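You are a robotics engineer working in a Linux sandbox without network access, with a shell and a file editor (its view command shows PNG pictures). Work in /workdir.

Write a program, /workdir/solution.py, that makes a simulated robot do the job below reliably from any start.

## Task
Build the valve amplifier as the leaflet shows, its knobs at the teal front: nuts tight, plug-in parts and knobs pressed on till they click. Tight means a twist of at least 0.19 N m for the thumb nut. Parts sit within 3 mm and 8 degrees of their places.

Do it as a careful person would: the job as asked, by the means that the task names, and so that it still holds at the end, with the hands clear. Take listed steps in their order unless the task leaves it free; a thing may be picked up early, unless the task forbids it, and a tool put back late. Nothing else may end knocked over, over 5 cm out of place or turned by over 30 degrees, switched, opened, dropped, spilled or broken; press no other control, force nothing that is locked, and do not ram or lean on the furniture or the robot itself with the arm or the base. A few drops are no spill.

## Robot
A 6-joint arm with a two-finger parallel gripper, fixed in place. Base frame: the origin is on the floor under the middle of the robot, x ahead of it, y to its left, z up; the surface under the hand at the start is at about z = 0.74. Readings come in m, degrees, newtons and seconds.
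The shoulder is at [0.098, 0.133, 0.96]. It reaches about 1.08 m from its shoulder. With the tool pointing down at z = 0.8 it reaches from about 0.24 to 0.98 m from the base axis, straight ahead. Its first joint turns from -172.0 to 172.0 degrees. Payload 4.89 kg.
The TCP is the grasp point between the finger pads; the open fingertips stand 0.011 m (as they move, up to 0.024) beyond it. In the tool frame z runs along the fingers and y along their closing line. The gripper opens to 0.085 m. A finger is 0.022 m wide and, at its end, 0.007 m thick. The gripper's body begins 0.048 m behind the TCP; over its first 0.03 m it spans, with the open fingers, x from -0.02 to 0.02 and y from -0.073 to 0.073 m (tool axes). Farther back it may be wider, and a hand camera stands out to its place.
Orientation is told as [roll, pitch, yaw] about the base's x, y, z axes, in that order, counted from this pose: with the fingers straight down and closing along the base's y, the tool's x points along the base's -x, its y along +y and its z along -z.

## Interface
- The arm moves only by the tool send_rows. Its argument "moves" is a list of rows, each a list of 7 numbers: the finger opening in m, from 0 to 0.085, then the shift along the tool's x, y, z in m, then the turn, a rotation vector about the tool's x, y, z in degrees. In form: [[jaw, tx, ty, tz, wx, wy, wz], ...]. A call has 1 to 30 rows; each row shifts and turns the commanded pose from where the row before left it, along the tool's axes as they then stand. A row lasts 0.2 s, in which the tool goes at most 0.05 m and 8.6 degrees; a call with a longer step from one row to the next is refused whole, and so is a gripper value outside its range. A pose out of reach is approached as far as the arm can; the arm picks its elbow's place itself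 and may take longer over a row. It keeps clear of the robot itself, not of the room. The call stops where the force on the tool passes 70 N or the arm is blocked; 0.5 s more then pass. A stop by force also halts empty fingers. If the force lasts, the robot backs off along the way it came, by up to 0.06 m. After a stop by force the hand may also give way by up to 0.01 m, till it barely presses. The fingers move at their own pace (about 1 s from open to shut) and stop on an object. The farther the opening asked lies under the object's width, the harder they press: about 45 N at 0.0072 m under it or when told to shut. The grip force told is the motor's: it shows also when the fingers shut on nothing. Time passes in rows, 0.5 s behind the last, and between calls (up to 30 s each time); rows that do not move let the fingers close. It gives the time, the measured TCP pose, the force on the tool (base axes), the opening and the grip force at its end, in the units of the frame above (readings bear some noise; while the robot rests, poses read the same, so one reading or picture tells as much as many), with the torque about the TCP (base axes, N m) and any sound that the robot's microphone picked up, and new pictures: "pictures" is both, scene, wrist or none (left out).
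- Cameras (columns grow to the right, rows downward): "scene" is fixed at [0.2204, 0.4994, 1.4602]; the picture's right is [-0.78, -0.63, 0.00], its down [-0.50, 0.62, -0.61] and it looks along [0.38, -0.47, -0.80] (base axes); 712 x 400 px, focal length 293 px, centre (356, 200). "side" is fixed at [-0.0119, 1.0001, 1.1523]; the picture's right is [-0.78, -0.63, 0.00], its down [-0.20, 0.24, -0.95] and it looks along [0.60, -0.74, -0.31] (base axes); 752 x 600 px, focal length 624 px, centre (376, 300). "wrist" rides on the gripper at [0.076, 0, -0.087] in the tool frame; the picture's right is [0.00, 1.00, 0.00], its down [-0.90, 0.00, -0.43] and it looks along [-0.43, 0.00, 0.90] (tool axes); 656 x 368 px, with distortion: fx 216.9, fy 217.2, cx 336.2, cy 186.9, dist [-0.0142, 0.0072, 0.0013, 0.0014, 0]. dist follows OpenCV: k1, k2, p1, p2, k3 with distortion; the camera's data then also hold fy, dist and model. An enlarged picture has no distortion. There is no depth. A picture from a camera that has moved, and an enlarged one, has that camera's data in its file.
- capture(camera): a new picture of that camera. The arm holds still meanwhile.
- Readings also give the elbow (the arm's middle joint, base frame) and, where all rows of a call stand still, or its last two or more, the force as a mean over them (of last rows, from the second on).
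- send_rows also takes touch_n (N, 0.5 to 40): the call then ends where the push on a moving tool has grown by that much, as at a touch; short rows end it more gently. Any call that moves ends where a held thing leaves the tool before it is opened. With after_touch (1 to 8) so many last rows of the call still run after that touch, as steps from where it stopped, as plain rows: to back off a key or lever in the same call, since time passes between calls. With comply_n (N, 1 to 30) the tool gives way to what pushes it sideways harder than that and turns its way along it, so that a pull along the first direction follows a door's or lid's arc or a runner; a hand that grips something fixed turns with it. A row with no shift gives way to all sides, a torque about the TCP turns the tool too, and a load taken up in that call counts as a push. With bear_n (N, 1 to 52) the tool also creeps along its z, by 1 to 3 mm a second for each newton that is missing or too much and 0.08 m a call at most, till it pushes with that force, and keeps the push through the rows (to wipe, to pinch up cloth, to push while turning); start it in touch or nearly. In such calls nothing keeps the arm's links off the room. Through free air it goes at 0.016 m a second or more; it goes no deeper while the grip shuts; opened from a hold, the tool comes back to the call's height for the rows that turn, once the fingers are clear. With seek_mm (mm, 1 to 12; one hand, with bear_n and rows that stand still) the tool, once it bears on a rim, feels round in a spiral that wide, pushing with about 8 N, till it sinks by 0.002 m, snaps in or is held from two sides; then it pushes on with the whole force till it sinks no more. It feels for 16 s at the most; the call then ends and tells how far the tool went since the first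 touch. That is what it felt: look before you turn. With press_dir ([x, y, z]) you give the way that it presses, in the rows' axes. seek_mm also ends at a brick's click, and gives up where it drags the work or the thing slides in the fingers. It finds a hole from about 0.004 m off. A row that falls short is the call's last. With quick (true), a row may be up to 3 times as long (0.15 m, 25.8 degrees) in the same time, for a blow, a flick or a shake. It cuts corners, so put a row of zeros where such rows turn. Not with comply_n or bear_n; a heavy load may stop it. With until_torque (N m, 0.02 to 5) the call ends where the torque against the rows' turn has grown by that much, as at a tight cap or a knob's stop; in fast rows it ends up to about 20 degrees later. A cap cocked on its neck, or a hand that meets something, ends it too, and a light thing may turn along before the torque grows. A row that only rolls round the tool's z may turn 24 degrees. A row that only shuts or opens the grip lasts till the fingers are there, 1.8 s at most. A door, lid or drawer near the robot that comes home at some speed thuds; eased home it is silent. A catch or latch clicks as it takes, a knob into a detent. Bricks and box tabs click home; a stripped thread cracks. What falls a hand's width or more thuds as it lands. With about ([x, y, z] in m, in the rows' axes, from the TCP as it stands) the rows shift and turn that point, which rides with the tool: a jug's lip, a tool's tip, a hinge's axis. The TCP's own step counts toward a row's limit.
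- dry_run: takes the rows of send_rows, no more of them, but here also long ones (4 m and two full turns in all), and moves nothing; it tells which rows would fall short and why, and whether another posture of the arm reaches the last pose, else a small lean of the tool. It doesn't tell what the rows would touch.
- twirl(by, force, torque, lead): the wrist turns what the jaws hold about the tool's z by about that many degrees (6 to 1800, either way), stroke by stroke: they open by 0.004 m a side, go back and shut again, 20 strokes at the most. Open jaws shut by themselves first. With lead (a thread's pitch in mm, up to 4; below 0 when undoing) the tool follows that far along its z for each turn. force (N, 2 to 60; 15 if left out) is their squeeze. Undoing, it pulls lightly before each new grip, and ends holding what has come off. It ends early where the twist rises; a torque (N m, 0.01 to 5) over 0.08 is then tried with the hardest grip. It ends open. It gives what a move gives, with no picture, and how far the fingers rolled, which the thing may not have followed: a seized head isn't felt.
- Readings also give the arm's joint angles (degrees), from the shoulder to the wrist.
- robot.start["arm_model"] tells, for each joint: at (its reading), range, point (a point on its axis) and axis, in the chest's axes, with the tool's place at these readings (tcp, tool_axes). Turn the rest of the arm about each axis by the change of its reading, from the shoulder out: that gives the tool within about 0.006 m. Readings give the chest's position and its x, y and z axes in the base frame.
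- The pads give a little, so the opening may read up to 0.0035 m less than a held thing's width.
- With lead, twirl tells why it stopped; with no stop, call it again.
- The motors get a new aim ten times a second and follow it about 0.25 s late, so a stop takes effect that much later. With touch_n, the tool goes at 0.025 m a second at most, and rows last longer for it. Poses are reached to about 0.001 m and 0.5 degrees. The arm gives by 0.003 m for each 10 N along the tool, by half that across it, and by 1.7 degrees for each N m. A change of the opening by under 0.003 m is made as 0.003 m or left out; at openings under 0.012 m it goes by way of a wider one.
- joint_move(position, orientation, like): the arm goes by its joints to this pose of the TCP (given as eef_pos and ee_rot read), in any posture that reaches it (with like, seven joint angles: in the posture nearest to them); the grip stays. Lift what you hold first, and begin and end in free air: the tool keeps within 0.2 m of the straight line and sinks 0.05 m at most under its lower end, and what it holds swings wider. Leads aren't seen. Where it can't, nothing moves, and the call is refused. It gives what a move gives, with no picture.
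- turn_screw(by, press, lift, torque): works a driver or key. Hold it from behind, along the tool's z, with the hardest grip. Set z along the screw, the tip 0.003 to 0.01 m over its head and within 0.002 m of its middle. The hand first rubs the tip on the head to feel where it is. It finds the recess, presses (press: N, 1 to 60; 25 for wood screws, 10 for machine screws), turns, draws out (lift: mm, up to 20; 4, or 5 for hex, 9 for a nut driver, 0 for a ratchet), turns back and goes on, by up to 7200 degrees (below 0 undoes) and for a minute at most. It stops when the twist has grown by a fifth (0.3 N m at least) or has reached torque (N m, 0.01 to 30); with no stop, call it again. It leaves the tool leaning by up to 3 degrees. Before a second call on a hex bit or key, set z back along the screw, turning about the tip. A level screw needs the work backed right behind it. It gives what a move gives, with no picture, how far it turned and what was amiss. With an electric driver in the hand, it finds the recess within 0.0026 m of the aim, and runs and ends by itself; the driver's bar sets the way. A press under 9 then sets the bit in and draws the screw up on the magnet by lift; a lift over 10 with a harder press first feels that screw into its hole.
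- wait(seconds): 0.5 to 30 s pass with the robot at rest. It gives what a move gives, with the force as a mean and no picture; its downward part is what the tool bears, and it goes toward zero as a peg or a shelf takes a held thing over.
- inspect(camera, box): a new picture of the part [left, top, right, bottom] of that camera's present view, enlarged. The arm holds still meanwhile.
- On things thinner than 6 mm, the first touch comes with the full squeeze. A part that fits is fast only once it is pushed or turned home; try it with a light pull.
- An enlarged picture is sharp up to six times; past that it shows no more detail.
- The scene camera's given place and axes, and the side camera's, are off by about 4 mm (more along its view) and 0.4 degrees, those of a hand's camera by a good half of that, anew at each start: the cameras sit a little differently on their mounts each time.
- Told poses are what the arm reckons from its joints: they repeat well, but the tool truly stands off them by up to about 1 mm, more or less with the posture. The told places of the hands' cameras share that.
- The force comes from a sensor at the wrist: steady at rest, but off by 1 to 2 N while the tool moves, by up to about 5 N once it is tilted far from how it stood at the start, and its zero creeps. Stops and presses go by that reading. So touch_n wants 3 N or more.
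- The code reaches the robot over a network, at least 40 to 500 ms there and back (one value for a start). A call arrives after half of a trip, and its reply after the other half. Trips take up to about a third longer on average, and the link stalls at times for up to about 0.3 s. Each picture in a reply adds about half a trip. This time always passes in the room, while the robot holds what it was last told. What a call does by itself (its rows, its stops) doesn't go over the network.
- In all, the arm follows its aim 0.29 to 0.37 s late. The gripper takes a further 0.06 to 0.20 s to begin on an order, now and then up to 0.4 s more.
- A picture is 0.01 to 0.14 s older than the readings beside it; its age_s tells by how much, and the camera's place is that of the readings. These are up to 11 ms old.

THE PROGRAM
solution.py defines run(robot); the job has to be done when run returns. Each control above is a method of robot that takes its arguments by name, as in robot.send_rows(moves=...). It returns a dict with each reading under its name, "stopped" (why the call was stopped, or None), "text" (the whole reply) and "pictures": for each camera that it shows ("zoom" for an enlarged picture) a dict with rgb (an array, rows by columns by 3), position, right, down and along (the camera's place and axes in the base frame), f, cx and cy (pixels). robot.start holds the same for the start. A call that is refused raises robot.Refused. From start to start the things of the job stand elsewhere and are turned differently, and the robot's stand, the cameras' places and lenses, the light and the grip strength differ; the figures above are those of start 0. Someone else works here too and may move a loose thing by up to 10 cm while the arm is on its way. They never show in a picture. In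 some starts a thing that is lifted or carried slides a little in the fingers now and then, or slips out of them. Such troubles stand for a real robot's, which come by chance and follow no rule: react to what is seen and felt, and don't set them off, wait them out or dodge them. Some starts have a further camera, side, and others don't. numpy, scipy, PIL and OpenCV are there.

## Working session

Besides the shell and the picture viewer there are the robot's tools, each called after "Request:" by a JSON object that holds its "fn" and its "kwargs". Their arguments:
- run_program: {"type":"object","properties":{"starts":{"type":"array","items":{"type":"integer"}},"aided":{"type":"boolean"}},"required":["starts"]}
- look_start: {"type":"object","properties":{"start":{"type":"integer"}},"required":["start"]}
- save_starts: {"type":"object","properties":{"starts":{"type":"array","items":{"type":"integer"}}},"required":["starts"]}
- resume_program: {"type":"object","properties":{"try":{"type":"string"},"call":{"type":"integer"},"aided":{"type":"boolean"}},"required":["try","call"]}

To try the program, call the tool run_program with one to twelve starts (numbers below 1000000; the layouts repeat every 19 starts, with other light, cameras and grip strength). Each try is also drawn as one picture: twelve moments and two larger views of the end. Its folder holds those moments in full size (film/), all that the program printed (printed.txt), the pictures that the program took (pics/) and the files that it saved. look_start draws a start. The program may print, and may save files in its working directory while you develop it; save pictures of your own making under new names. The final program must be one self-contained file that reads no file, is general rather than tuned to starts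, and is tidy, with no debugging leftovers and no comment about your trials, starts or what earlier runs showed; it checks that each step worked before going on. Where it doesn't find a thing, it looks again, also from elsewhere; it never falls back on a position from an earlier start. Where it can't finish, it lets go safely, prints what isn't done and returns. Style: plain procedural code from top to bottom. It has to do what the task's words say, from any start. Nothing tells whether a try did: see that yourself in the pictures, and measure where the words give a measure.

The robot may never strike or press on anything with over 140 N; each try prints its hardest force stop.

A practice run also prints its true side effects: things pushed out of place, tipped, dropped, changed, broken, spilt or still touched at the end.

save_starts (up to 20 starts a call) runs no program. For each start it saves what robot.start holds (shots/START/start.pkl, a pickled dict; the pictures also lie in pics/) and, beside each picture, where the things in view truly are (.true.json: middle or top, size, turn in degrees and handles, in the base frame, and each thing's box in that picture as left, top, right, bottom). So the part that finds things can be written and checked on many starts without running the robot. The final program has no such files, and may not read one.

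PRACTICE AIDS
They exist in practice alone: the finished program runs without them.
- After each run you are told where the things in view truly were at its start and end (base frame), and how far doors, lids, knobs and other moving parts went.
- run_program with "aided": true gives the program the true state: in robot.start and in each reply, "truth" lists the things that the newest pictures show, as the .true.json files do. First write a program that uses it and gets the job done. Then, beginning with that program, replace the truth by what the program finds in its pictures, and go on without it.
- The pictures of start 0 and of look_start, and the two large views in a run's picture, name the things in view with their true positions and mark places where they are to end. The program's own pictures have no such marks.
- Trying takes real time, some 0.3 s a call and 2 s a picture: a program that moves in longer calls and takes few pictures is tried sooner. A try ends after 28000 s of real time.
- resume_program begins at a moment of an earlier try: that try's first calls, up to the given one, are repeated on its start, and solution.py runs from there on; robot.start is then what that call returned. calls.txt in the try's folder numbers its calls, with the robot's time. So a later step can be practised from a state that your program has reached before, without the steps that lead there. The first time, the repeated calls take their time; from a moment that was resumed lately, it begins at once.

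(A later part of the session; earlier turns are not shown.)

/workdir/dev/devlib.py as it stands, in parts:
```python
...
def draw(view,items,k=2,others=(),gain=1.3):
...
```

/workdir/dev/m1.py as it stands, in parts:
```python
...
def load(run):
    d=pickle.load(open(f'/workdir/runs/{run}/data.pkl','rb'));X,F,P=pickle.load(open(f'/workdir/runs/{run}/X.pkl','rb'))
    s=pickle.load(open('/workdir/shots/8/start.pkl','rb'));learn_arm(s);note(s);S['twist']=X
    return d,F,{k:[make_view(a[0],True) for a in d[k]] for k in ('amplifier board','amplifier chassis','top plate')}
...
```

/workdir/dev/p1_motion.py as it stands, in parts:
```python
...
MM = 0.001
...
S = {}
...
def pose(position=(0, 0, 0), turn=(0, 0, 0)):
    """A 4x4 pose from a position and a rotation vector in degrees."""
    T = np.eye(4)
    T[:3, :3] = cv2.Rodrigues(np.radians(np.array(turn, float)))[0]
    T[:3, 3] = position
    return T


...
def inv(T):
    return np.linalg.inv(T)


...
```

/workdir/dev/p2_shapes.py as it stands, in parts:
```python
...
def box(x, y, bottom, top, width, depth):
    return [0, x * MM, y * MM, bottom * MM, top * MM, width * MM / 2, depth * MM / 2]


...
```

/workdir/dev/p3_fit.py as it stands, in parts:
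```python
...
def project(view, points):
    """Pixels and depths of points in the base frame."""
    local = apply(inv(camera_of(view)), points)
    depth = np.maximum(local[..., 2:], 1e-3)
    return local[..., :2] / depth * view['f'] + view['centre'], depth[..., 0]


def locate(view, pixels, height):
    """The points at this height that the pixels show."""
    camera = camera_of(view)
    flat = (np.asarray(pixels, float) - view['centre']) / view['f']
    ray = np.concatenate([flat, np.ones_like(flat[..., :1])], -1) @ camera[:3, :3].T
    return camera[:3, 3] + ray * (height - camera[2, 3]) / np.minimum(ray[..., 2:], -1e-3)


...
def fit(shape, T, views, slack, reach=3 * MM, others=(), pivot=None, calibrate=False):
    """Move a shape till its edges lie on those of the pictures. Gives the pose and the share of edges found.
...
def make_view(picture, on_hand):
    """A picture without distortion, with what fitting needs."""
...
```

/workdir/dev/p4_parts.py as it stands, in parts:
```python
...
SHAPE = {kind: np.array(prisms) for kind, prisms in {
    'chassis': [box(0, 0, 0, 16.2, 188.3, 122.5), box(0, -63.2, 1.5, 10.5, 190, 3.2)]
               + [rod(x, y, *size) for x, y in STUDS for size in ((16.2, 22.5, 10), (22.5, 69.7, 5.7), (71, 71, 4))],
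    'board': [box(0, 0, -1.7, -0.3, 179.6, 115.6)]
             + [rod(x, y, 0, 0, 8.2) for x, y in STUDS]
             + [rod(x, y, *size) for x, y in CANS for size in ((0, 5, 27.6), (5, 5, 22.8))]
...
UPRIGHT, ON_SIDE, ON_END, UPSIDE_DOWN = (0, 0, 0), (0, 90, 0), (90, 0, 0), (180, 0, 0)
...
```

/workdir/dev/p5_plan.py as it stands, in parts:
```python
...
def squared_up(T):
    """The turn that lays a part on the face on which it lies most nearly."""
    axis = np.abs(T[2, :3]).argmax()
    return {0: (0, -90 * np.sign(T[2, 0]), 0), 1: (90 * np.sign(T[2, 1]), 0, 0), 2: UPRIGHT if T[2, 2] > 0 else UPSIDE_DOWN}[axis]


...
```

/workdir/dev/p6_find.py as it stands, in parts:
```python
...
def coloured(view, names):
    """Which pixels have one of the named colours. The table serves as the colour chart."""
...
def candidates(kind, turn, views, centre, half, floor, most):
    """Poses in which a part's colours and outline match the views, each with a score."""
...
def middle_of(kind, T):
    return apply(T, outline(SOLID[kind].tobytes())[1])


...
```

```bash
cd /workdir/runs; for s in 23 33; do echo == $s; grep -nE "confirm|relay face|trouble|DONE|found relay|found regul|print" 021_start$s/log.txt | cut -c1-170 | head -70; done
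```

```text
== 23
17:    56 c29 found regulator 1.21 <301.8 666.1 748.0|9.2 89.7 -9.2>
21:    56 c29 found relay 1.09 <155.6 585.3 750.0|-55.5 77.0 55.5>
24:   108 c45 confirm board 0.87 0.79 [-2.39 0.74 0.66]
26:   115 c47 confirm board 0.87 0.77 [0.08 -0.32 0.21]
32:   142 c60 DONE board
34:   176 c74 confirm capacitor 0.72 0.93 [-2.81 0.90 0.0000]
36:   185 c76 confirm capacitor 0.75 0.94 [0.32 -0.37 0.0000]
41:   212 c89 confirm capacitor 0.91 0.30 [0.10 0.14 0.0000]
43:   214 c91 confirm capacitor 0.91 0.33 [0.06 -0.16 0.0000]
52:   245 c107 DONE capacitor
53:   249 c109 confirm capacitor 0.76 0.95 [-2.32 0.57 0.0000]
55:   255 c111 confirm capacitor 0.74 0.90 [-0.28 -0.57 0.0000]
60:   279 c124 confirm capacitor 0.90 0.30 [-0.36 0.10 0.0000]
62:   282 c126 confirm capacitor 0.90 0.34 [0.26 -0.04 0.0000]
71:   313 c142 DONE capacitor
72:   318 c144 confirm transformer 0.65 0.91 [-2.76 0.0199 0.0000]
73:   318 c144 print [0.20 -0.0016]
75:   321 c146 confirm transformer 0.80 0.93 [0.31 -0.10 -0.0000]
84:   352 c162 DONE transformer
85:   356 c164 confirm regulator 0.44 0.94 [-1.10 1.98 -0.0000]
86:   356 c164 trouble
87:   370 c173 found regulator 1.40 <310.9 649.1 748.8|-61.1 74.1 61.1>
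88:   374 c175 confirm regulator 0.67 0.94 [-0.47 0.06 -0.0000]
90:   382 c177 confirm regulator 0.65 0.94 [-0.23 0.03 -0.0000]
95:   412 c191 confirm regulator 0.55 0.93 [0.56 -0.64 0.0000]
97:   414 c193 confirm regulator 0.69 0.94 [0.06 0.12 0.0000]
106:   445 c209 DONE regulator
107:   450 c211 confirm relay 0.42 0.94 [-2.80 -0.18 -0.0000]
108:   450 c211 trouble
109:   464 c220 found relay 1.26 <153.4 585.3 750.8|-56.6 76.5 56.6>
110:   467 c222 confirm relay 0.42 0.94 [-0.98 -0.37 0.0000]
111:   467 c222 trouble
112:   481 c231 found relay 1.33 <153.3 585.3 750.8|-56.7 76.5 56.7>
113:   485 c233 confirm relay 0.40 0.94 [-0.52 -0.13 0.0000]
114:   485 c233 trouble
115:   499 c242 found relay 1.26 <153.3 585.4 750.8|-56.9 76.3 56.9>
116:   502 c244 confirm relay 0.40 0.94 [-0.56 -0.38 0.0000]
117:   502 c244 trouble
118:   516 c253 found relay 1.30 <153.4 585.4 750.8|-57.0 76.3 57.0>
119:   520 c255 confirm relay 0.42 0.94 [-0.51 -0.06 0.0000]
120:   520 c255 trouble
121:   534 c264 found relay 1.31 <153.4 585.5 750.8|-56.9 76.4 56.9>
122:   537 c266 confirm relay 0.41 0.94 [-0.57 -0.27 -0.0000]
123:   537 c266 trouble
124:   551 c275 found relay 1.26 <153.6 585.4 750.8|-57.1 76.2 57.1>
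125:   555 c277 confirm relay 0.41 0.94 [-0.87 -0.25 0.0000]
126:   555 c277 trouble
127:   569 c286 found relay 1.35 <153.2 585.5 750.8|-56.5 76.5 56.5>
128:   572 c288 confirm relay 0.42 0.94 [-0.42 -0.31 0.0000]
129:   572 c288 trouble
== 33
6:    54 c29 found relay 1.42 <554.3 -628.8 750.0|-80.1 61.6 80.1>
18:    54 c29 found regulator 1.28 <866.0 -583.4 748.0|124.3 6.4 -124.3>
24:   100 c45 confirm board 0.85 0.94 [0.04 0.0165 0.33]
26:   106 c47 confirm board 0.85 0.86 [-0.10 -0.31 0.54]
32:   134 c60 DONE board
34:   171 c75 confirm capacitor 0.76 0.88 [0.83 -0.27 0.0000]
36:   176 c77 confirm capacitor 0.65 0.90 [-0.25 -0.42 0.0000]
41:   197 c90 confirm capacitor 0.59 0.94 [2.46 -0.43 0.0000]
43:   204 c92 confirm capacitor 0.76 0.88 [-0.21 -0.22 0.0000]
48:   228 c105 confirm capacitor 0.80 0.25 [-0.20 0.41 0.0000]
50:   230 c107 confirm capacitor 0.81 0.32 [0.15 -0.03 0.0000]
59:   259 c123 DONE capacitor
60:   262 c125 confirm capacitor 0.70 0.96 [1.12 -0.25 0.0000]
62:   266 c127 confirm capacitor 0.76 0.96 [-0.44 0.24 -0.0000]
67:   287 c140 confirm capacitor 0.68 0.96 [-0.49 -0.53 0.0000]
69:   291 c142 confirm capacitor 0.76 0.59 [0.84 -0.27 0.0000]
74:   315 c155 confirm capacitor 0.83 0.30 [0.90 0.51 0.0000]
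76:   317 c157 confirm capacitor 0.84 0.41 [0.06 -0.08 0.0000]
85:   345 c173 DONE capacitor
86:   348 c175 confirm transformer 0.72 0.81 [0.15 -0.43 0.0000]
87:   348 c175 print [0.18 0.0015]
89:   353 c177 confirm transformer 0.85 0.86 [-0.04 -0.12 0.0000]
98:   385 c193 DONE transformer
99:   389 c195 confirm regulator 0.69 0.94 [0.33 0.08 -0.0000]
101:   394 c197 confirm regulator 0.63 0.94 [-0.48 0.69 0.0000]
106:   418 c210 confirm regulator 0.47 0.91 [0.45 -0.43 -0.0000]
107:   418 c210 trouble
108:   430 c219 found regulator 1.22 <564.7 -312.9 755.0|90.0 -0.8 -0.8>
109:   434 c221 confirm regulator 0.57 0.90 [0.04 0.06 0.0000]
111:   438 c223 confirm regulator 0.52 0.80 [1.02 0.42 -0.0000]
116:   459 c236 confirm regulator 0.58 0.93 [-25.50 -12.78 0.0000]
118:   464 c238 confirm regulator 0.65 0.70 [0.20 -0.17 0.0000]
123:   487 c251 confirm regulator 0.70 0.94 [0.52 0.55 29.00]
125:   494 c253 confirm regulator 0.40 0.24 [-1.04 -1.04 -0.0000]
126:   494 c253 trouble
127:   509 c262 found regulator 1.28 <561.4 -333.8 755.0|-80.9 -46.8 46.8>
128:   512 c264 confirm regulator 0.65 0.94 [0.56 0.75 -0.0000]
130:   516 c266 confirm regulator 0.49 0.94 [0.93 -1.14 0.0000]
131:   516 c266 trouble
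132:   529 c275 found regulator 1.27 <561.3 -333.9 755.0|-80.9 -46.8 46.8>
133:   532 c277 confirm regulator 0.63 0.94 [0.39 0.49 -0.0000]
135:   536 c279 confirm regulator 0.44 0.94 [1.36 -0.98 0.0000]
136:   536 c279 trouble
137:   549 c288 found regulator 1.28 <561.3 -333.7 755.0|-80.8 -47.0 47.0>
138:   552 c290 confirm regulator 0.63 0.94 [0.44 0.38 -0.0000]
140:   555 c292 confirm regulator 0.59 0.94 [1.10 -1.00 0.0000]
145:   582 c305 confirm regulator 0.52 0.94 [-0.04 -0.20 0.0000]
147:   588 c307 confirm regulator 0.50 0.94 [-0.68 -0.57 0.0000]
156:   622 c324 DONE regulator
157:   626 c326 confirm relay 0.80 0.94 [1.04 -0.79 0.0000]
158:   631 c328 relay face 0.97 0.00
159:   641 c331 relay face 0.56 0.00
160:   647 c333 relay face 0.57 0.00
161:   651 c335 relay face 0.97 0.00
163:   654 c337 confirm relay 0.76 0.94 [-0.35 0.12 0.0000]
168:   676 c350 confirm relay 0.75 0.94 [-0.24 0.57 0.0000]
169:   682 c352 relay face 0.98 0.00
170:   691 c355 relay face 0.61 0.00
171:   697 c357 relay face 0.54 0.00
172:   701 c359 relay face 0.91 0.00
174:   705 c361 confirm relay 0.96 0.94 [0.30 -0.17 0.0000]
179:   728 c374 confirm relay 0.88 0.91 [4.20 0.04 0.0000]
180:   730 c376 relay face 0.84 0.00
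181:   735 c378 relay face 0.92 0.00
182:   741 c380 relay face 0.89 0.00
184:   748 c382 confirm relay 0.70 0.45 [-0.41 0.24 0.0000]
189:   771 c395 confirm relay 0.92 0.94 [1.58 -0.46 0.0000]
190:   776 c397 relay face 0.93 0.0095
191:   785 c400 relay face 0.44 0.00
192:   791 c402 relay face 0.59 0.00
```

```bash
cd /workdir/runs; cat ../dev/mont.py; ls 021_start23 | grep -E "regul|relay" | head -30; ls 021_start33 | grep -E "regul|relay|face" | tr '\n' ' '
```

```text
import sys,cv2,numpy as np,glob
# usage: mont.py out cols rot180 files...
out,cols,r=sys.argv[1],int(sys.argv[2]),int(sys.argv[3])
ims=[]
for f in sys.argv[4:]:
    im=cv2.imread(f)
    if r: im=im[::-1,::-1].copy()
    cv2.putText(im,f.split('/')[-1][:-4],(3,14),0,0.5,(0,255,255),1)
    ims.append(im)
H=max(i.shape[0] for i in ims);W=max(i.shape[1] for i in ims)
ims=[cv2.copyMakeBorder(i,0,H-i.shape[0],0,W-i.shape[1],0) for i in ims]
while len(ims)%cols: ims.append(ims[0]*0)
cv2.imwrite(out,np.vstack([np.hstack(ims[k:k+cols]) for k in range(0,len(ims),cols)]))
d0356_31_regulator.jpg
d0374_32_regulator.jpg
d0382_33_regulator.jpg
d0412_36_regulator.jpg
d0414_37_regulator.jpg
d0450_41_relay.jpg
d0467_42_relay.jpg
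d0485_43_relay.jpg
d0502_44_relay.jpg
d0520_45_relay.jpg
d0537_46_relay.jpg
d0555_47_relay.jpg
d0572_48_relay.jpg
d0348_33_face.jpg d0348_34_face.jpg d0389_39_regulator.jpg d0394_40_regulator.jpg d0418_43_regulator.jpg d0434_44_regulator.jpg d0438_45_regulator.jpg d0459_48_regulator.jpg d0464_49_regulator.jpg d0487_52_regulator.jpg d0494_53_regulator.jpg d0512_54_regulator.jpg d0516_55_regulator.jpg d0532_56_regulator.jpg d0536_57_regulator.jpg d0552_58_regulator.jpg d0555_59_regulator.jpg d0582_62_regulator.jpg d0588_63_regulator.jpg d0626_67_relay.jpg d0631_68_face.jpg d0631_69_relayface.jpg d0641_70_face.jpg d0641_71_relayface.jpg d0647_72_face.jpg d0647_73_relayface.jpg d0651_74_face.jpg d0651_75_relayface.jpg d0654_76_relay.jpg d0676_79_relay.jpg d0682_80_face.jpg d0682_81_relayface.jpg d0691_82_face.jpg d0691_83_relayface.jpg d0697_84_face.jpg d0697_85_relayface.jpg d0701_86_face.jpg d0701_87_relayface.jpg d0705_88_relay.jpg d0728_91_relay.jpg d0728_92_face.jpg d0730_93_face.jpg d0730_94_relayface.jpg d0735_95_face.jpg d0735_96_relayface.jpg d0741_97_face.jpg d0741_98_relayface.jpg d0748_99_relay.jpg d0771_102_relay.jpg d0776_103_face.jpg d0776_104_relayface.jpg d0785_105_face.jpg d0785_106_relayface.jpg d0791_107_face.jpg d0791_108_relayface.jpg d0795_109_face.jpg d0795_110_relayface.jpg d0799_111_relay.jpg d0822_114_relay.jpg d0828_115_face.jpg d0828_116_relayface.jpg d0838_117_face.jpg d0838_118_relayface.jpg d0844_119_face.jpg d0844_120_relayface.jpg d0848_121_face.jpg d0848_122_relayface.jpg d0854_123_relay.jpg d0873_124_relay.jpg d0889_125_relay.jpg d0906_126_relay.jpg d0913_127_face.jpg d0913_128_relayface.jpg d0922_129_face.jpg d0922_130_relayface.jpg d0928_131_face.jpg d0928_132_relayface.jpg d0932_133_face.jpg d0932_134_relayface.jpg d0938_135_relay.jpg d0957_136_relay.jpg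 d0973_137_relay.jpg d0990_138_relay.jpg d1006_139_relay.jpg 
```

```bash
cd /workdir/runs; cat > ../dev/mont2.py <<'E'
import sys,cv2,numpy as np
# usage: mont2.py out cols size files...  (each resized to fit size)
out,cols,sz=sys.argv[1],int(sys.argv[2]),int(sys.argv[3])
ims=[]
for f in sys.argv[4:]:
    im=cv2.imread(f); k=sz/max(im.shape[:2]); im=cv2.resize(im,None,fx=k,fy=k,interpolation=cv2.INTER_AREA if k<1 else cv2.INTER_CUBIC)
    im=cv2.copyMakeBorder(im,0,sz-im.shape[0],0,sz-im.shape[1],0)
    cv2.putText(im,f.split('/')[-1][:-4],(3,14),0,0.45,(0,255,255),1)
    ims.append(im)
while len(ims)%cols: ims.append(ims[0]*0)
cv2.imwrite(out,np.vstack([np.hstack(ims[k:k+cols]) for k in range(0,len(ims),cols)]))
E
python3 ../dev/mont2.py /tmp/m.png 4 380 021_start23/d0356_31* 021_start23/d0450_41* 021_start33/d0418_43* 021_start33/d0434_44* 021_start33/d0494_53* 021_start33/d0516_55* 021_start33/d0631_69* 021_start33/d0641_71* 021_start33/d0647_73* 021_start33/d0651_75* 021_start33/d0776_104* 021_start33/d0854_123*
```

```text
(no output)
```

View /tmp/m.png

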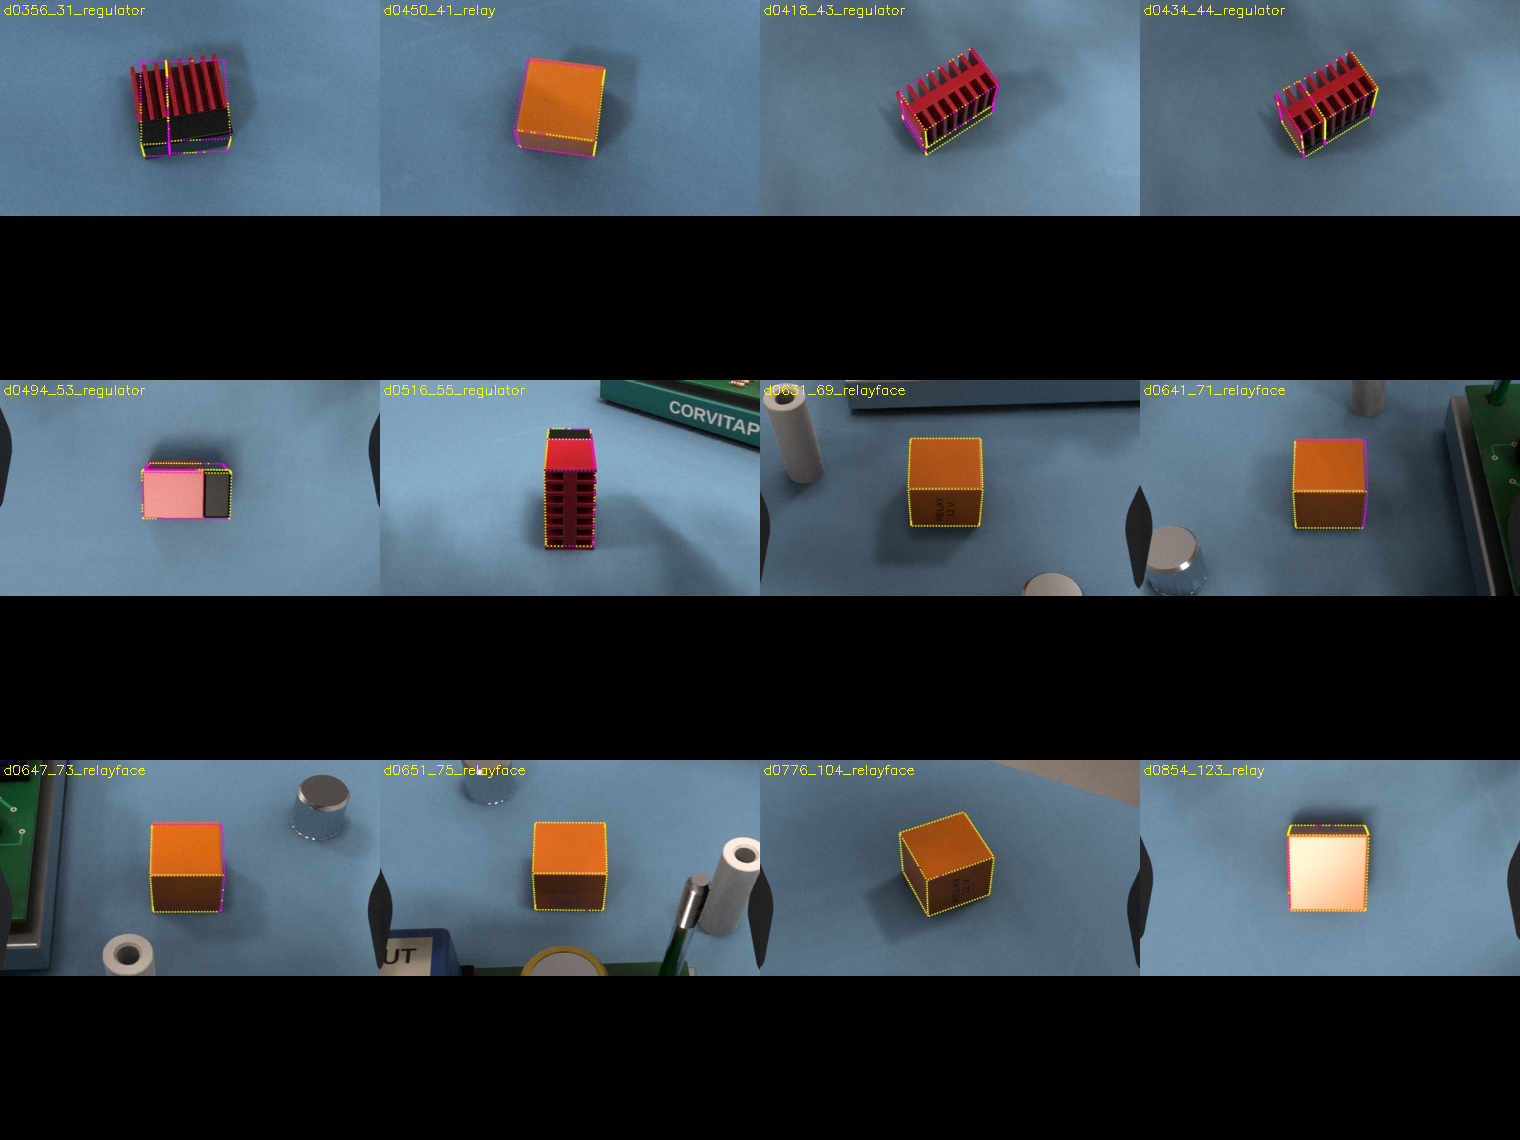

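```bash
cd /workdir/runs; ls 021_start33/pics | head -8; ls 021_start33/pics | wc -l; sed -n 190,200p 021_start33/calls.txt | cut -c1-150; python3 - <<'E'
import cv2,glob,numpy as np
fs=sorted(glob.glob('021_start*/d*_face.jpg'))
print(len(fs))
ims=[]
for f in fs[:60]:
    im=cv2.imread(f); im=cv2.resize(im,(140,140)); m=np.median(im); im=np.clip((im-m)*4+128,0,255).astype(np.uint8)
    cv2.putText(im,f[9:11]+f[12:17]+' %d'%m,(1,10),0,0.35,(0,255,255),1); ims.append(im)
while len(ims)%10: ims.append(ims[0]*0)
cv2.imwrite('/tmp/m.png',np.vstack([np.hstack(ims[k:k+10]) for k in range(0,len(ims),10)]))
E
```

```text
000_scene.json
000_scene.png
000_side.json
000_side.png
000_wrist.json
000_wrist.png
001_wrist.json
001_wrist.png
376
190 380.5 s send_rows
191 382.0 s send_rows
192 383.5 s send_rows
193 385.0 s send_rows
194 389.3 s send_rows
195 389.6 s inspect
196 394.5 s send_rows
197 394.7 s inspect
198 396.6 s send_rows
199 399.1 s send_rows
200 400.6 s send_rows
51
```

View /tmp/m.png

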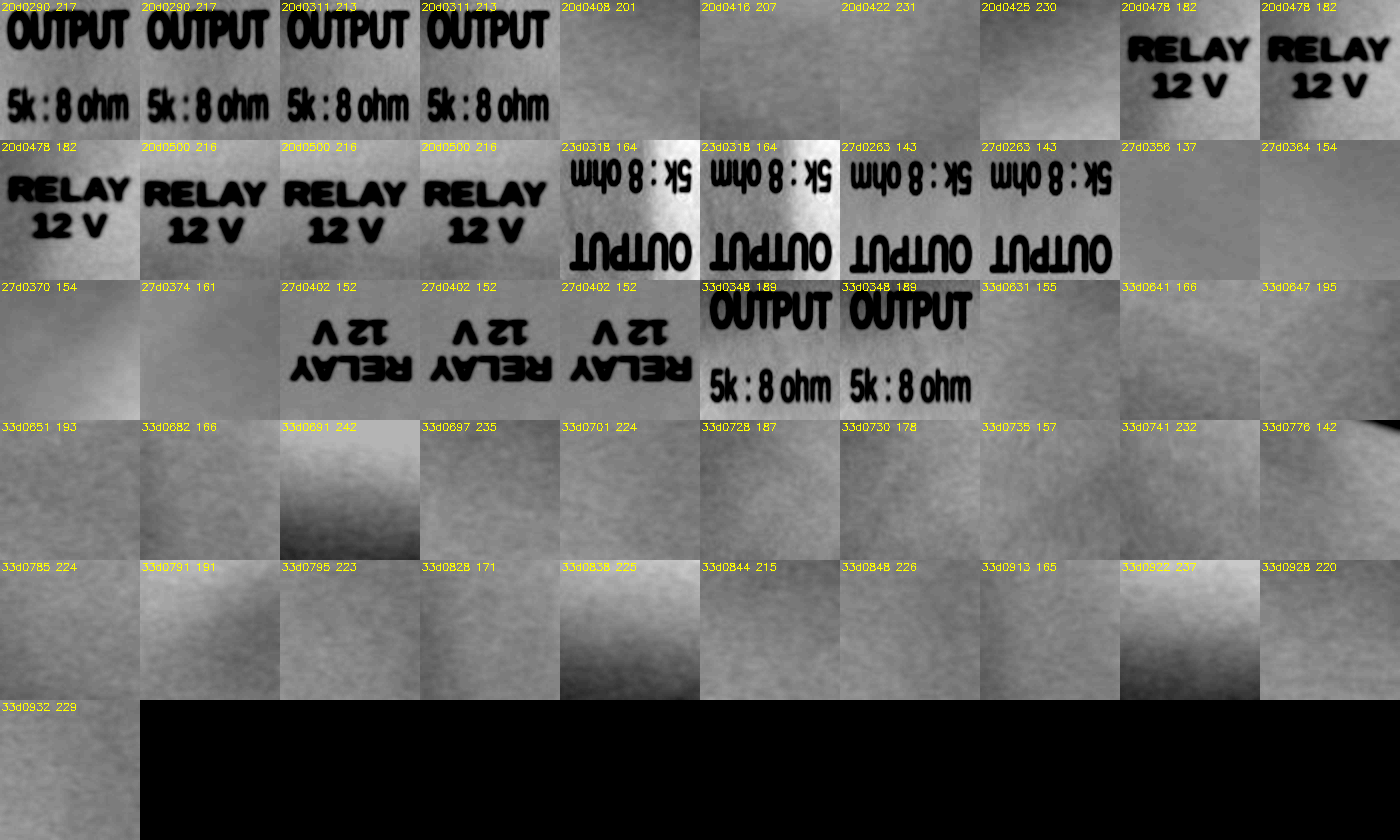

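```bash
cd /workdir/runs; cat 021_start33/pics/060_zoom.json 2>/dev/null | head -30; ls 021_start33/pics | sed -n 60,75p; sed -n 1,60p ../dev/devlib.py
```

```text
070_zoom.png
079_zoom.json
079_zoom.png
081_zoom.json
081_zoom.png
084_zoom.json
084_zoom.png
086_zoom.json
086_zoom.png
088_zoom.json
088_zoom.png
091_zoom.json
091_zoom.png
093_zoom.json
093_zoom.png
096_zoom.json
import pickle, time, os
exec(open('/workdir/dev/p1_motion.py').read())
def begin(robot):
    S['robot']=robot; learn_arm(robot.start); note(robot.start); S['jaw']=OPEN
def proj0(c,P):
    P=np.atleast_2d(P)-c['position']; z=P@c['along']
    return np.c_[c['cx']+c['f']*(P@c['right'])/z,c['cy']+c['f']*(P@c['down'])/z],z
def zoom0(P,hw):
    C=S['tool']@S['mount']; c=dict(S['robot'].start['pictures']['wrist'],position=C[:3,3],right=C[:3,0],down=C[:3,1],along=C[:3,2])
    (uv,),(d,)=proj0(c,P); w=max(55,hw*c['f']/d); h=w*368/656
    return S['robot'].inspect(camera='wrist',box=[int(max(0,uv[0]-w)),int(max(0,uv[1]-h)),int(min(656,uv[0]+w)),int(min(368,uv[1]+h))])['pictures']['zoom']
for _f in ('p2_shapes','p3_fit','p4_parts','p5_plan','p6_find'): exec(open(f'/workdir/dev/{_f}.py').read())
np.set_printoptions(precision=3,suppress=True,linewidth=200)
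def draw(view,items,k=2,others=(),gain=1.3):
    im=cv2.resize(np.clip(view['rgb'][...,::-1]*gain,0,255).astype(np.uint8),None,fx=k,fy=k,interpolation=cv2.INTER_CUBIC)
    for shape,T in items:
        p,w=visible_edges(shape,T,view,others)
        if len(p)==0: continue
        n,o,s=find_edges(view,apply(T,p),w@T[:3,:3].T,1.0)
        for (u,v),oo,ss in zip(project(view,apply(T,p))[0],o,s):
            cv2.circle(im,(int(((u+.5)*k-.5)*16),int(((v+.5)*k-.5)*16)),16,(0,255,255) if abs(oo)<1.3 and ss>.5 else (255,0,255),-1,cv2.LINE_AA,4)
    return im
def refine_prism(shape,i,T,views,free,reach=(4,3,2,1.5,1,1,1)):
    """dev: fit the free columns of prism i"""
    shape=shape.copy()
    for r in reach:
        A=[];b=[];W=[]
        for v in views:
            eye=apply(inv(T),camera_of(v)[:3,3])
            p,w=edges(shape[i:i+1],0.001,eye)
            k=~hidden(shape,p,eye)&in_sight(v,apply(T,p));p,w=p[k],w[k]
            if len(p)<5: continue
            n,o,s=find_edges(v,apply(T,p),w@T[:3,:3].T,r)
            rd,x,y,z0,z1,a,bb=shape[i]
            t=(p[:,2]-z0)/(z1-z0) if z1>z0 else np.ones(len(p));Z=0*t
            D={'x':np.c_[Z+1,Z,Z],'y':np.c_[Z,Z+1,Z],'b':np.c_[Z,Z,1-t],'t':np.c_[Z,Z,t],'w':np.c_[(p[:,0]-x)/a/2,(p[:,1]-y)/a/2*rd,Z],'d':np.c_[Z,(p[:,1]-y)/bb/2,Z]}
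            u0=project(v,apply(T,p))[0]
            A.append(np.array([((project(v,apply(T,p+D[f]*1e-4))[0]-u0)*n).sum(1)*10 for f in free]).T);b.append(o);W.append(s*np.maximum(0,1-(o/(2*r))**2)**2)
        A=np.vstack(A);b=np.concatenate(b);W=np.concatenate(W)
        d=np.linalg.solve(A.T@(A*W[:,None])+np.eye(len(free)),A.T@(W*b))*MM
        for f,dd in zip(free,d):
            if f=='x':shape[i,1]+=dd
            if f=='y':shape[i,2]+=dd
            if f=='t':
                if shape[i,3]==shape[i,4]: shape[i,3]+=dd
                shape[i,4]+=dd
            if f=='b':shape[i,3]+=dd
            if f=='w':
                shape[i,5]+=dd/2
                if shape[i,0]:shape[i,6]+=dd/2
            if f=='d':shape[i,6]+=dd/2
    print(i,'rod' if shape[i,0] else 'box',np.round(shape[i,1:]*[1000,1000,1000,1000,2000,2000],2),'w',W.mean().round(2))
    return shape
def ortho_med(views,F,z,hw=.1,hh=.07,res=.0002,step=10,gain=1.5):
    xs=np.arange(-hw,hw+1e-9,res);ys=-np.arange(-hh,hh+1e-9,res)
    g=apply(F,np.stack(list(np.meshgrid(xs,ys))+[np.full((len(ys),len(xs)),z)],-1));st=[]
    for v in views:
        uv=project(v,g)[0];o=sample(v['rgb'],uv).astype(np.float32)
        o[np.any((uv<0)|(uv>np.array(v['rgb'].shape[1::-1])-1),-1)]=np.nan;st.append(o)
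    im=np.clip(np.nan_to_num(np.nanmedian(st,0))*gain,0,255).astype(np.uint8)[...,::-1].copy()
```

```bash
cd /workdir/runs; cat 021_start33/pics/195_zoom.json; df -h /workdir | tail -1; du -sh 021_start33; cat > /workdir/dev/rv.py <<'E'
# dev: rebuild views from a run's pictures
import json,glob,pickle
exec(open('/workdir/dev/devlib.py').read())
exec(open('/workdir/dev/p7_job.py').read())
log=lambda *a:None
snap=lambda *a:None
snap_face=lambda *a:None
def load_state(run,call):
    fs=sorted(glob.glob(f'/workdir/runs/{run}/S_*.pkl'),key=lambda f:int(f.split('_')[-1][:-4]))
    fs=[f for f in fs if int(f.split('_')[-1][:-4])<=call] or fs[:1]
    S.update(pickle.load(open(fs[-1],'rb')))
def load_view(run,call,opening=0.085):
    j=json.load(open(f'/workdir/runs/{run}/pics/{call:03d}_zoom.json'))
    j['rgb']=cv2.imread(f'/workdir/runs/{run}/pics/{call:03d}_zoom.png')[...,::-1].copy()
    S['reply']={'width':opening}
    return make_view(j,True)
E
python3 - <<'E'
import cv2,numpy as np
ims=[cv2.imread(f'/workdir/runs/{r}/pics/{c:03d}_zoom.png')[::-1,::-1] for r,c in [('021_start23',164),('021_start33',210),('021_start33',266),('021_start33',253),('021_start33',195),('021_start33',307)]]
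ims=[cv2.resize(i[34:334,178:478],None,fx=1.7,fy=1.7,interpolation=cv2.INTER_CUBIC) for i in ims]
cv2.imwrite('/tmp/m.png',np.clip(np.vstack([np.hstack(ims[:3]),np.hstack(ims[3:])])*1.5,0,255).astype(np.uint8))
E
```

```text
{"position": [0.5489, -0.4653, 0.9287], "right": [0.977, -0.2135, -0.0], "down": [-0.1928, -0.8818, 0.4304], "along": [-0.0919, -0.4204, -0.9026], "f": 898.1, "cx": 345.6, "cy": 45.2, "age_s": 0.033}/dev/vda        252G  2.9G   79G   4% /
120M	021_start33[ WARN:0@0.007] global loadsave.cpp:275 findDecoder imread_('/workdir/runs/021_start23/pics/164_zoom.png'): can't open/read file: check file path/integrity
Traceback (most recent call last):
  File "<stdin>", line 2, in <module>
TypeError: 'NoneType' object is not subscriptable
```

View /tmp/m.png

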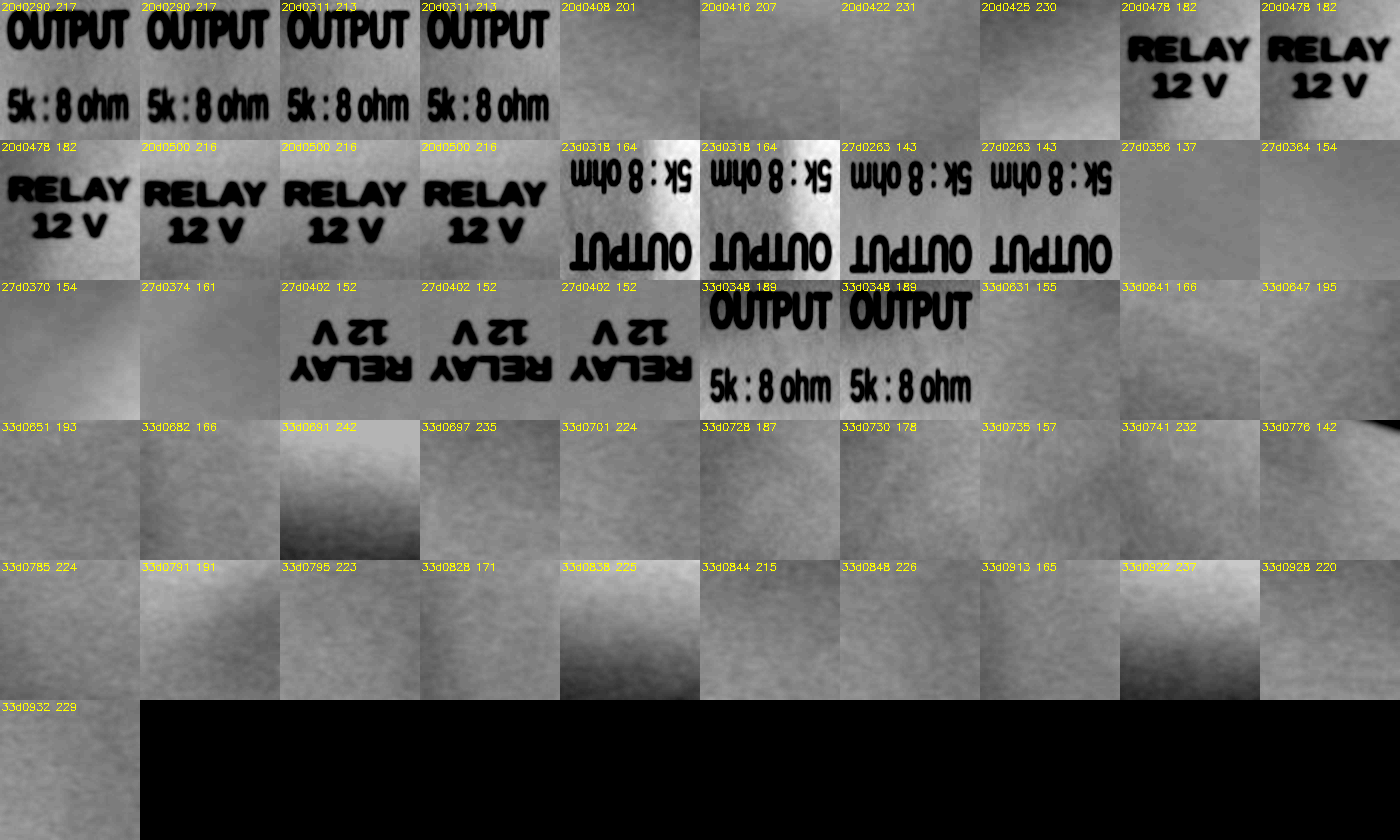

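```bash
cd /workdir/runs; ls 021_start23/pics | grep png | tr '\n' ' ' | cut -c1-1500; echo; grep inspect 021_start23/calls.txt | cut -d' ' -f1 | tr '\n' ' '; echo; sed -n 1,12p 021_start23/calls.txt
```

```text
000_scene.png 000_side.png 000_wrist.png 001_wrist.png 004_zoom.png 006_zoom.png 009_zoom.png 011_zoom.png 014_zoom.png 016_zoom.png 019_zoom.png 021_zoom.png 024_zoom.png 026_zoom.png 029_zoom.png 031_zoom.png 034_zoom.png 036_zoom.png 039_zoom.png 041_zoom.png 044_zoom.png 046_zoom.png 049_zoom.png 051_zoom.png 054_zoom.png 056_zoom.png 060_zoom.png 065_zoom.png 068_zoom.png 071_zoom.png 079_zoom.png 081_zoom.png 084_zoom.png 086_zoom.png 088_zoom.png 091_zoom.png 093_zoom.png 096_zoom.png 100_zoom.png 104_zoom.png 111_zoom.png 113_zoom.png 117_zoom.png 121_zoom.png 123_zoom.png 134_zoom.png 136_zoom.png 141_zoom.png 144_zoom.png 151_zoom.png 153_zoom.png 157_zoom.png 161_zoom.png 163_zoom.png 173_zoom.png 175_zoom.png 180_zoom.png 183_zoom.png 185_zoom.png 195_zoom.png 198_zoom.png 201_zoom.png 203_zoom.png 205_zoom.png 207_zoom.png 209_zoom.png 214_zoom.png 218_zoom.png 225_zoom.png 227_zoom.png 231_zoom.png 235_zoom.png 237_zoom.png 246_zoom.png 250_zoom.png 252_zoom.png 254_zoom.png 256_zoom.png 258_zoom.png 261_zoom.png 264_zoom.png 266_zoom.png 268_zoom.png 270_zoom.png 273_zoom.png 275_zoom.png 277_zoom.png 279_zoom.png 282_zoom.png 285_zoom.png 287_zoom.png 289_zoom.png 291_zoom.png 293_zoom.png 296_zoom.png 298_zoom.png 301_zoom.png 303_zoom.png 305_zoom.png 308_zoom.png 310_zoom.png 312_zoom.png 314_zoom.png 316_zoom.png 320_zoom.png 322_zoom.png 324_zoom.png 326_zoom.png 328_zoom.png 

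3 5 7 9 11 13 15 17 19 21 23 25 27 29 31 33 35 37 39 41 43 45 47 51 54 56 62 64 66 68 70 72 74 76 80 83 89 91 95 98 100 109 111 115 118 124 126 130 133 135 144 146 150 153 155 164 167 169 171 173 175 177 181 185 191 193 197 200 202 211 214 216 218 220 222 225 227 229 231 233 236 238 240 242 244 247 249 251 253 255 258 260 262 264 266 269 271 273 275 277 280 282 284 286 288 
1 2.5 s send_rows
2 12.6 s send_rows
3 12.9 s inspect
4 16.0 s send_rows
5 16.4 s inspect
6 19.2 s send_rows
7 19.6 s inspect
8 22.3 s send_rows
9 22.7 s inspect
10 25.7 s send_rows
11 26.1 s inspect
12 29.2 s send_rows
```

```bash
cd /workdir/runs; python3 - <<'E'
s=open('/workdir/dev/rv.py').read()
s=s[:s.index('def load_view')]+'''def pic_of(run,call):
    calls=[int(l.split()[0]) for l in open(f'/workdir/runs/{run}/calls.txt') if 'inspect' in l]
    fs=sorted(glob.glob(f'/workdir/runs/{run}/pics/*_zoom.png'),key=lambda f:int(f.split('/')[-1].split('_')[0]))
    return fs[calls.index(call)]
def load_view(run,call,opening=0.085):
    f=pic_of(run,call)
    j=json.load(open(f[:-3]+'json'))
    j['rgb']=cv2.imread(f)[...,::-1].copy()
    S['reply']={'width':opening}
    return make_view(j,True)
'''
open('/workdir/dev/rv.py','w').write(s)
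exec(s)
ims=[cv2.imread(pic_of(r,c))[::-1,::-1] for r,c in [('021_start23',164),('021_start33',210),('021_start33',266),('021_start33',253),('021_start33',195),('021_start33',307)]]
ims=[cv2.resize(i[34:334,178:478],None,fx=1.6,fy=1.6,interpolation=cv2.INTER_CUBIC) for i in ims]
cv2.imwrite('/tmp/m.png',np.clip(np.vstack([np.hstack(ims[:3]),np.hstack(ims[3:])])*1.5,0,255).astype(np.uint8))
E
```

```text
(no output)
```

View /tmp/m.png

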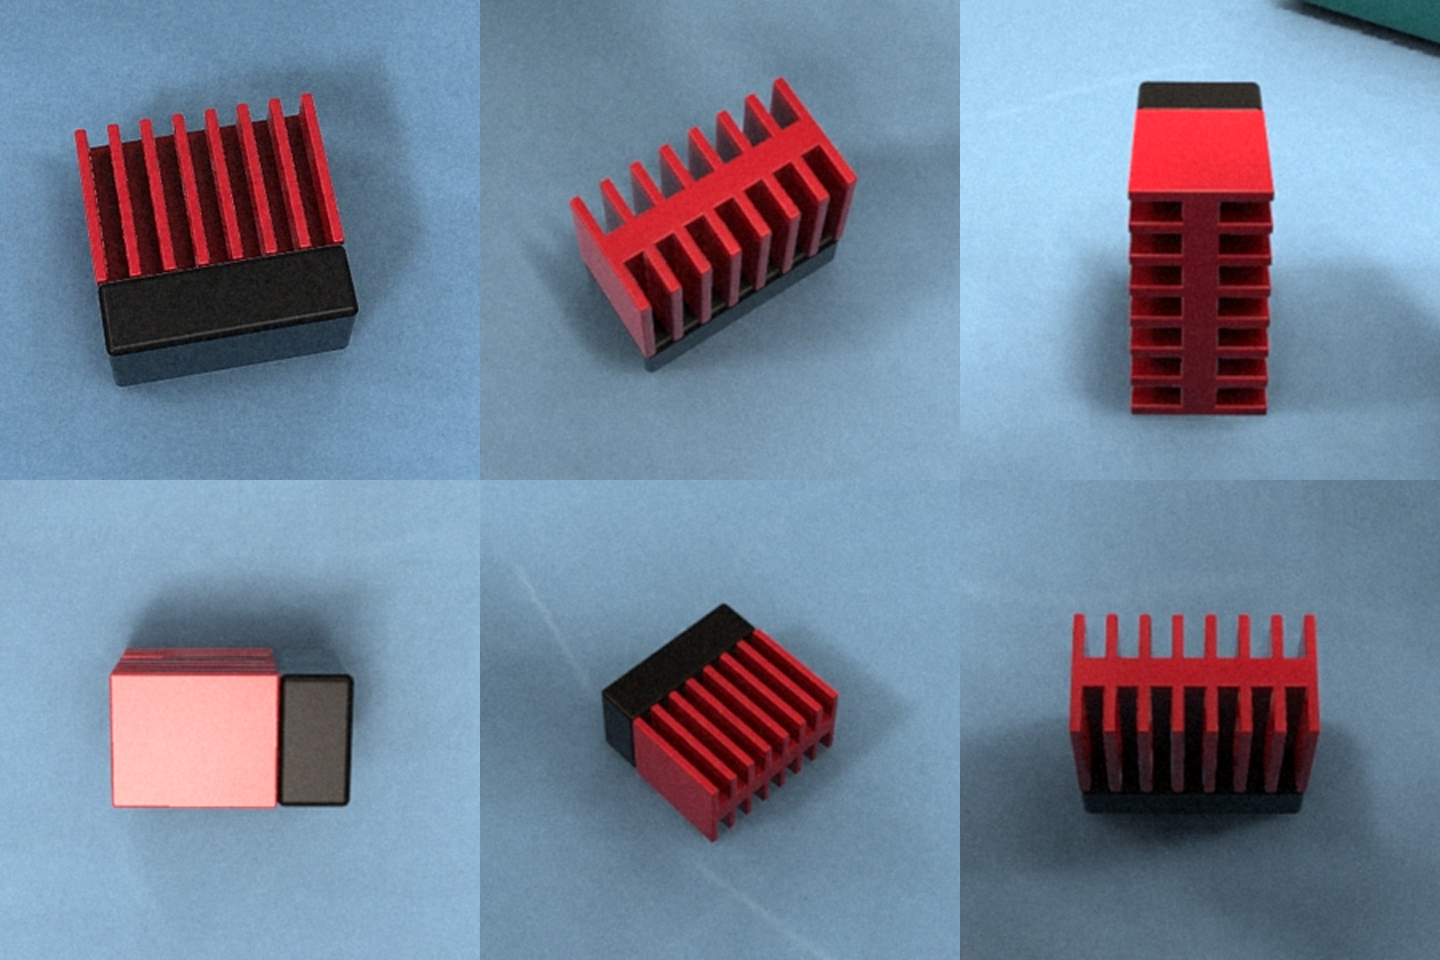

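```bash
cd /workdir/runs; cat > /tmp/t1.py <<'E'
exec(open('/workdir/dev/rv.py').read())
def reg(w=15.8,t=1.4,span=28.4,top=29,bw=15.6,bd=29.6,web=4):
    return np.array([box(0,0,0.2,8.9,bw,bd),box(0,0,9,top,web,span)]+[box(0,y,9,top,w,t) for y in np.linspace(-span/2,span/2,8)])
cases=[('021_start23',c) for c in (164,175,177,191,193)]+[('021_start33',c) for c in (195,197,210,221,223,236,238,253,264,266,305,307)]
out=[];ims=[]
for r,c in cases:
    load_state(r,c); v=load_view(r,c); S['clutter']=[]
    # rough place from red blob
    m=coloured(v,'red')>0
    if m.sum()<500: m=(v['rgb'][...,0]*1.0>1.2*v['rgb'][...,2])
    lab,n=ndimage.label(ndimage.binary_closing(m,iterations=8)); k=np.argmax(ndimage.sum(m,lab,range(1,n+1)))+1
    yx=np.argwhere(lab==k).mean(0); p=locate(v,yx[::-1],S['table']+0.015)
    best=[]
    for turn in (ON_SIDE,UPRIGHT,ON_END):
        for mt,T in candidates('regulator',turn,[v],p,0.04,S['table'],2):
            mid=pose((0,0,0.0145))
            for q in ((0,90,180,270) if turn==ON_SIDE else (0,180) if turn==ON_END else (0,)):
                U=T@mid@pose(turn=(q,0,0))@inv(mid)
                U,s=fit(SHAPE['regulator'],U,[v],(4,4,0,0,0,8),4*MM)
                for dy in (-2,0,2):
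                    W,s=fit(reg(),U@pose((0,dy*MM,0)),[v],(2,2,0,0,0,3),1.5*MM)
                    best.append((s,W))
    s,T=max(best,key=lambda b:b[0]); print(r,c,round(s,2),squared_up(T),sorted([round(b[0],2) for b in best])[::-1][:8])
    out.append((r,c,T)); im=draw(v,[(reg(),T)]); u=project(v,middle_of('regulator',T))[0]*2
    ims.append(cv2.getRectSubPix(im,(400,400),tuple(map(float,u)))[::-1,::-1])
pickle.dump(out,open('/tmp/reg.pkl','wb'))
cv2.imwrite('/tmp/m.png',np.vstack([np.hstack(ims[k:k+4]) for k in (0,4,8)]))
E
time python3 /tmp/t1.py
```

```text
021_start23 164 0.92 (0, np.float64(90.0), 0) [np.float32(0.92), np.float32(0.63), np.float32(0.56), np.float32(0.55), np.float32(0.52), np.float32(0.51), np.float32(0.49), np.float32(0.46)]
021_start23 175 0.9 (0, np.float64(90.0), 0) [np.float32(0.9), np.float32(0.63), np.float32(0.61), np.float32(0.58), np.float32(0.56), np.float32(0.49), np.float32(0.43), np.float32(0.4)]
021_start23 177 0.88 (0, np.float64(90.0), 0) [np.float32(0.88), np.float32(0.68), np.float32(0.64), np.float32(0.59), np.float32(0.58), np.float32(0.56), np.float32(0.49), np.float32(0.49)]
021_start23 191 0.53 (0, 0, 0) [np.float32(0.53), np.float32(0.48), np.float32(0.47), np.float32(0.46), np.float32(0.42), np.float32(0.42), np.float32(0.4), np.float32(0.38)]
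021_start23 193 0.41 (0, np.float64(90.0), 0) [np.float32(0.41), np.float32(0.41), np.float32(0.4), np.float32(0.35), np.float32(0.35), np.float32(0.34), np.float32(0.33), np.float32(0.32)]
021_start33 195 0.84 (0, np.float64(90.0), 0) [np.float32(0.84), np.float32(0.71), np.float32(0.7), np.float32(0.61), np.float32(0.6), np.float32(0.51), np.float32(0.5), np.float32(0.45)]
021_start33 197 0.77 (0, np.float64(90.0), 0) [np.float32(0.77), np.float32(0.6), np.float32(0.51), np.float32(0.49), np.float32(0.47), np.float32(0.47), np.float32(0.43), np.float32(0.39)]
021_start33 210 0.87 (0, 0, 0) [np.float32(0.87), np.float32(0.56), np.float32(0.56), np.float32(0.55), np.float32(0.53), np.float32(0.51), np.float32(0.43), np.float32(0.41)]
021_start33 221 0.87 (0, 0, 0) [np.float32(0.87), np.float32(0.56), np.float32(0.53), np.float32(0.5), np.float32(0.5), np.float32(0.41), np.float32(0.4), np.float32(0.38)]
021_start33 223 0.84 (0, 0, 0) [np.float32(0.84), np.float32(0.56), np.float32(0.54), np.float32(0.51), np.float32(0.48), np.float32(0.46), np.float32(0.41), np.float32(0.4)]
021_start33 236 0.87 (0, 0, 0) [np.float32(0.87), np.float32(0.55), np.float32(0.54), np.float32(0.54), np.float32(0.52), np.float32(0.51), np.float32(0.44), np.float32(0.43)]
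021_start33 238 0.9 (0, 0, 0) [np.float32(0.9), np.float32(0.67), np.float32(0.65), np.float32(0.64), np.float32(0.57), np.float32(0.56), np.float32(0.46), np.float32(0.43)]
021_start33 253 0.73 (np.float64(-90.0), 0, 0) [np.float32(0.73), np.float32(0.72), np.float32(0.66), np.float32(0.44), np.float32(0.42), np.float32(0.41), np.float32(0.32), np.float32(0.32)]
021_start33 264 0.82 (np.float64(-90.0), 0, 0) [np.float32(0.82), np.float32(0.81), np.float32(0.79), np.float32(0.76), np.float32(0.74), np.float32(0.71), np.float32(0.59), np.float32(0.58)]
021_start33 266 0.82 (np.float64(90.0), 0, 0) [np.float32(0.82), np.float32(0.79), np.float32(0.7), np.float32(0.65), np.float32(0.52), np.float32(0.48), np.float32(0.48), np.float32(0.44)]
021_start33 305 0.48 (0, 0, 0) [np.float32(0.48), np.float32(0.38), np.float32(0.36), np.float32(0.35), np.float32(0.34), np.float32(0.34), np.float32(0.34), np.float32(0.33)]
021_start33 307 0.39 (0, 0, 0) [np.float32(0.39), np.float32(0.35), np.float32(0.33), np.float32(0.33), np.float32(0.32), np.float32(0.31), np.float32(0.31), np.float32(0.31)]
real	0m18.908s
user	0m18.983s
sys	0m0.116s
```

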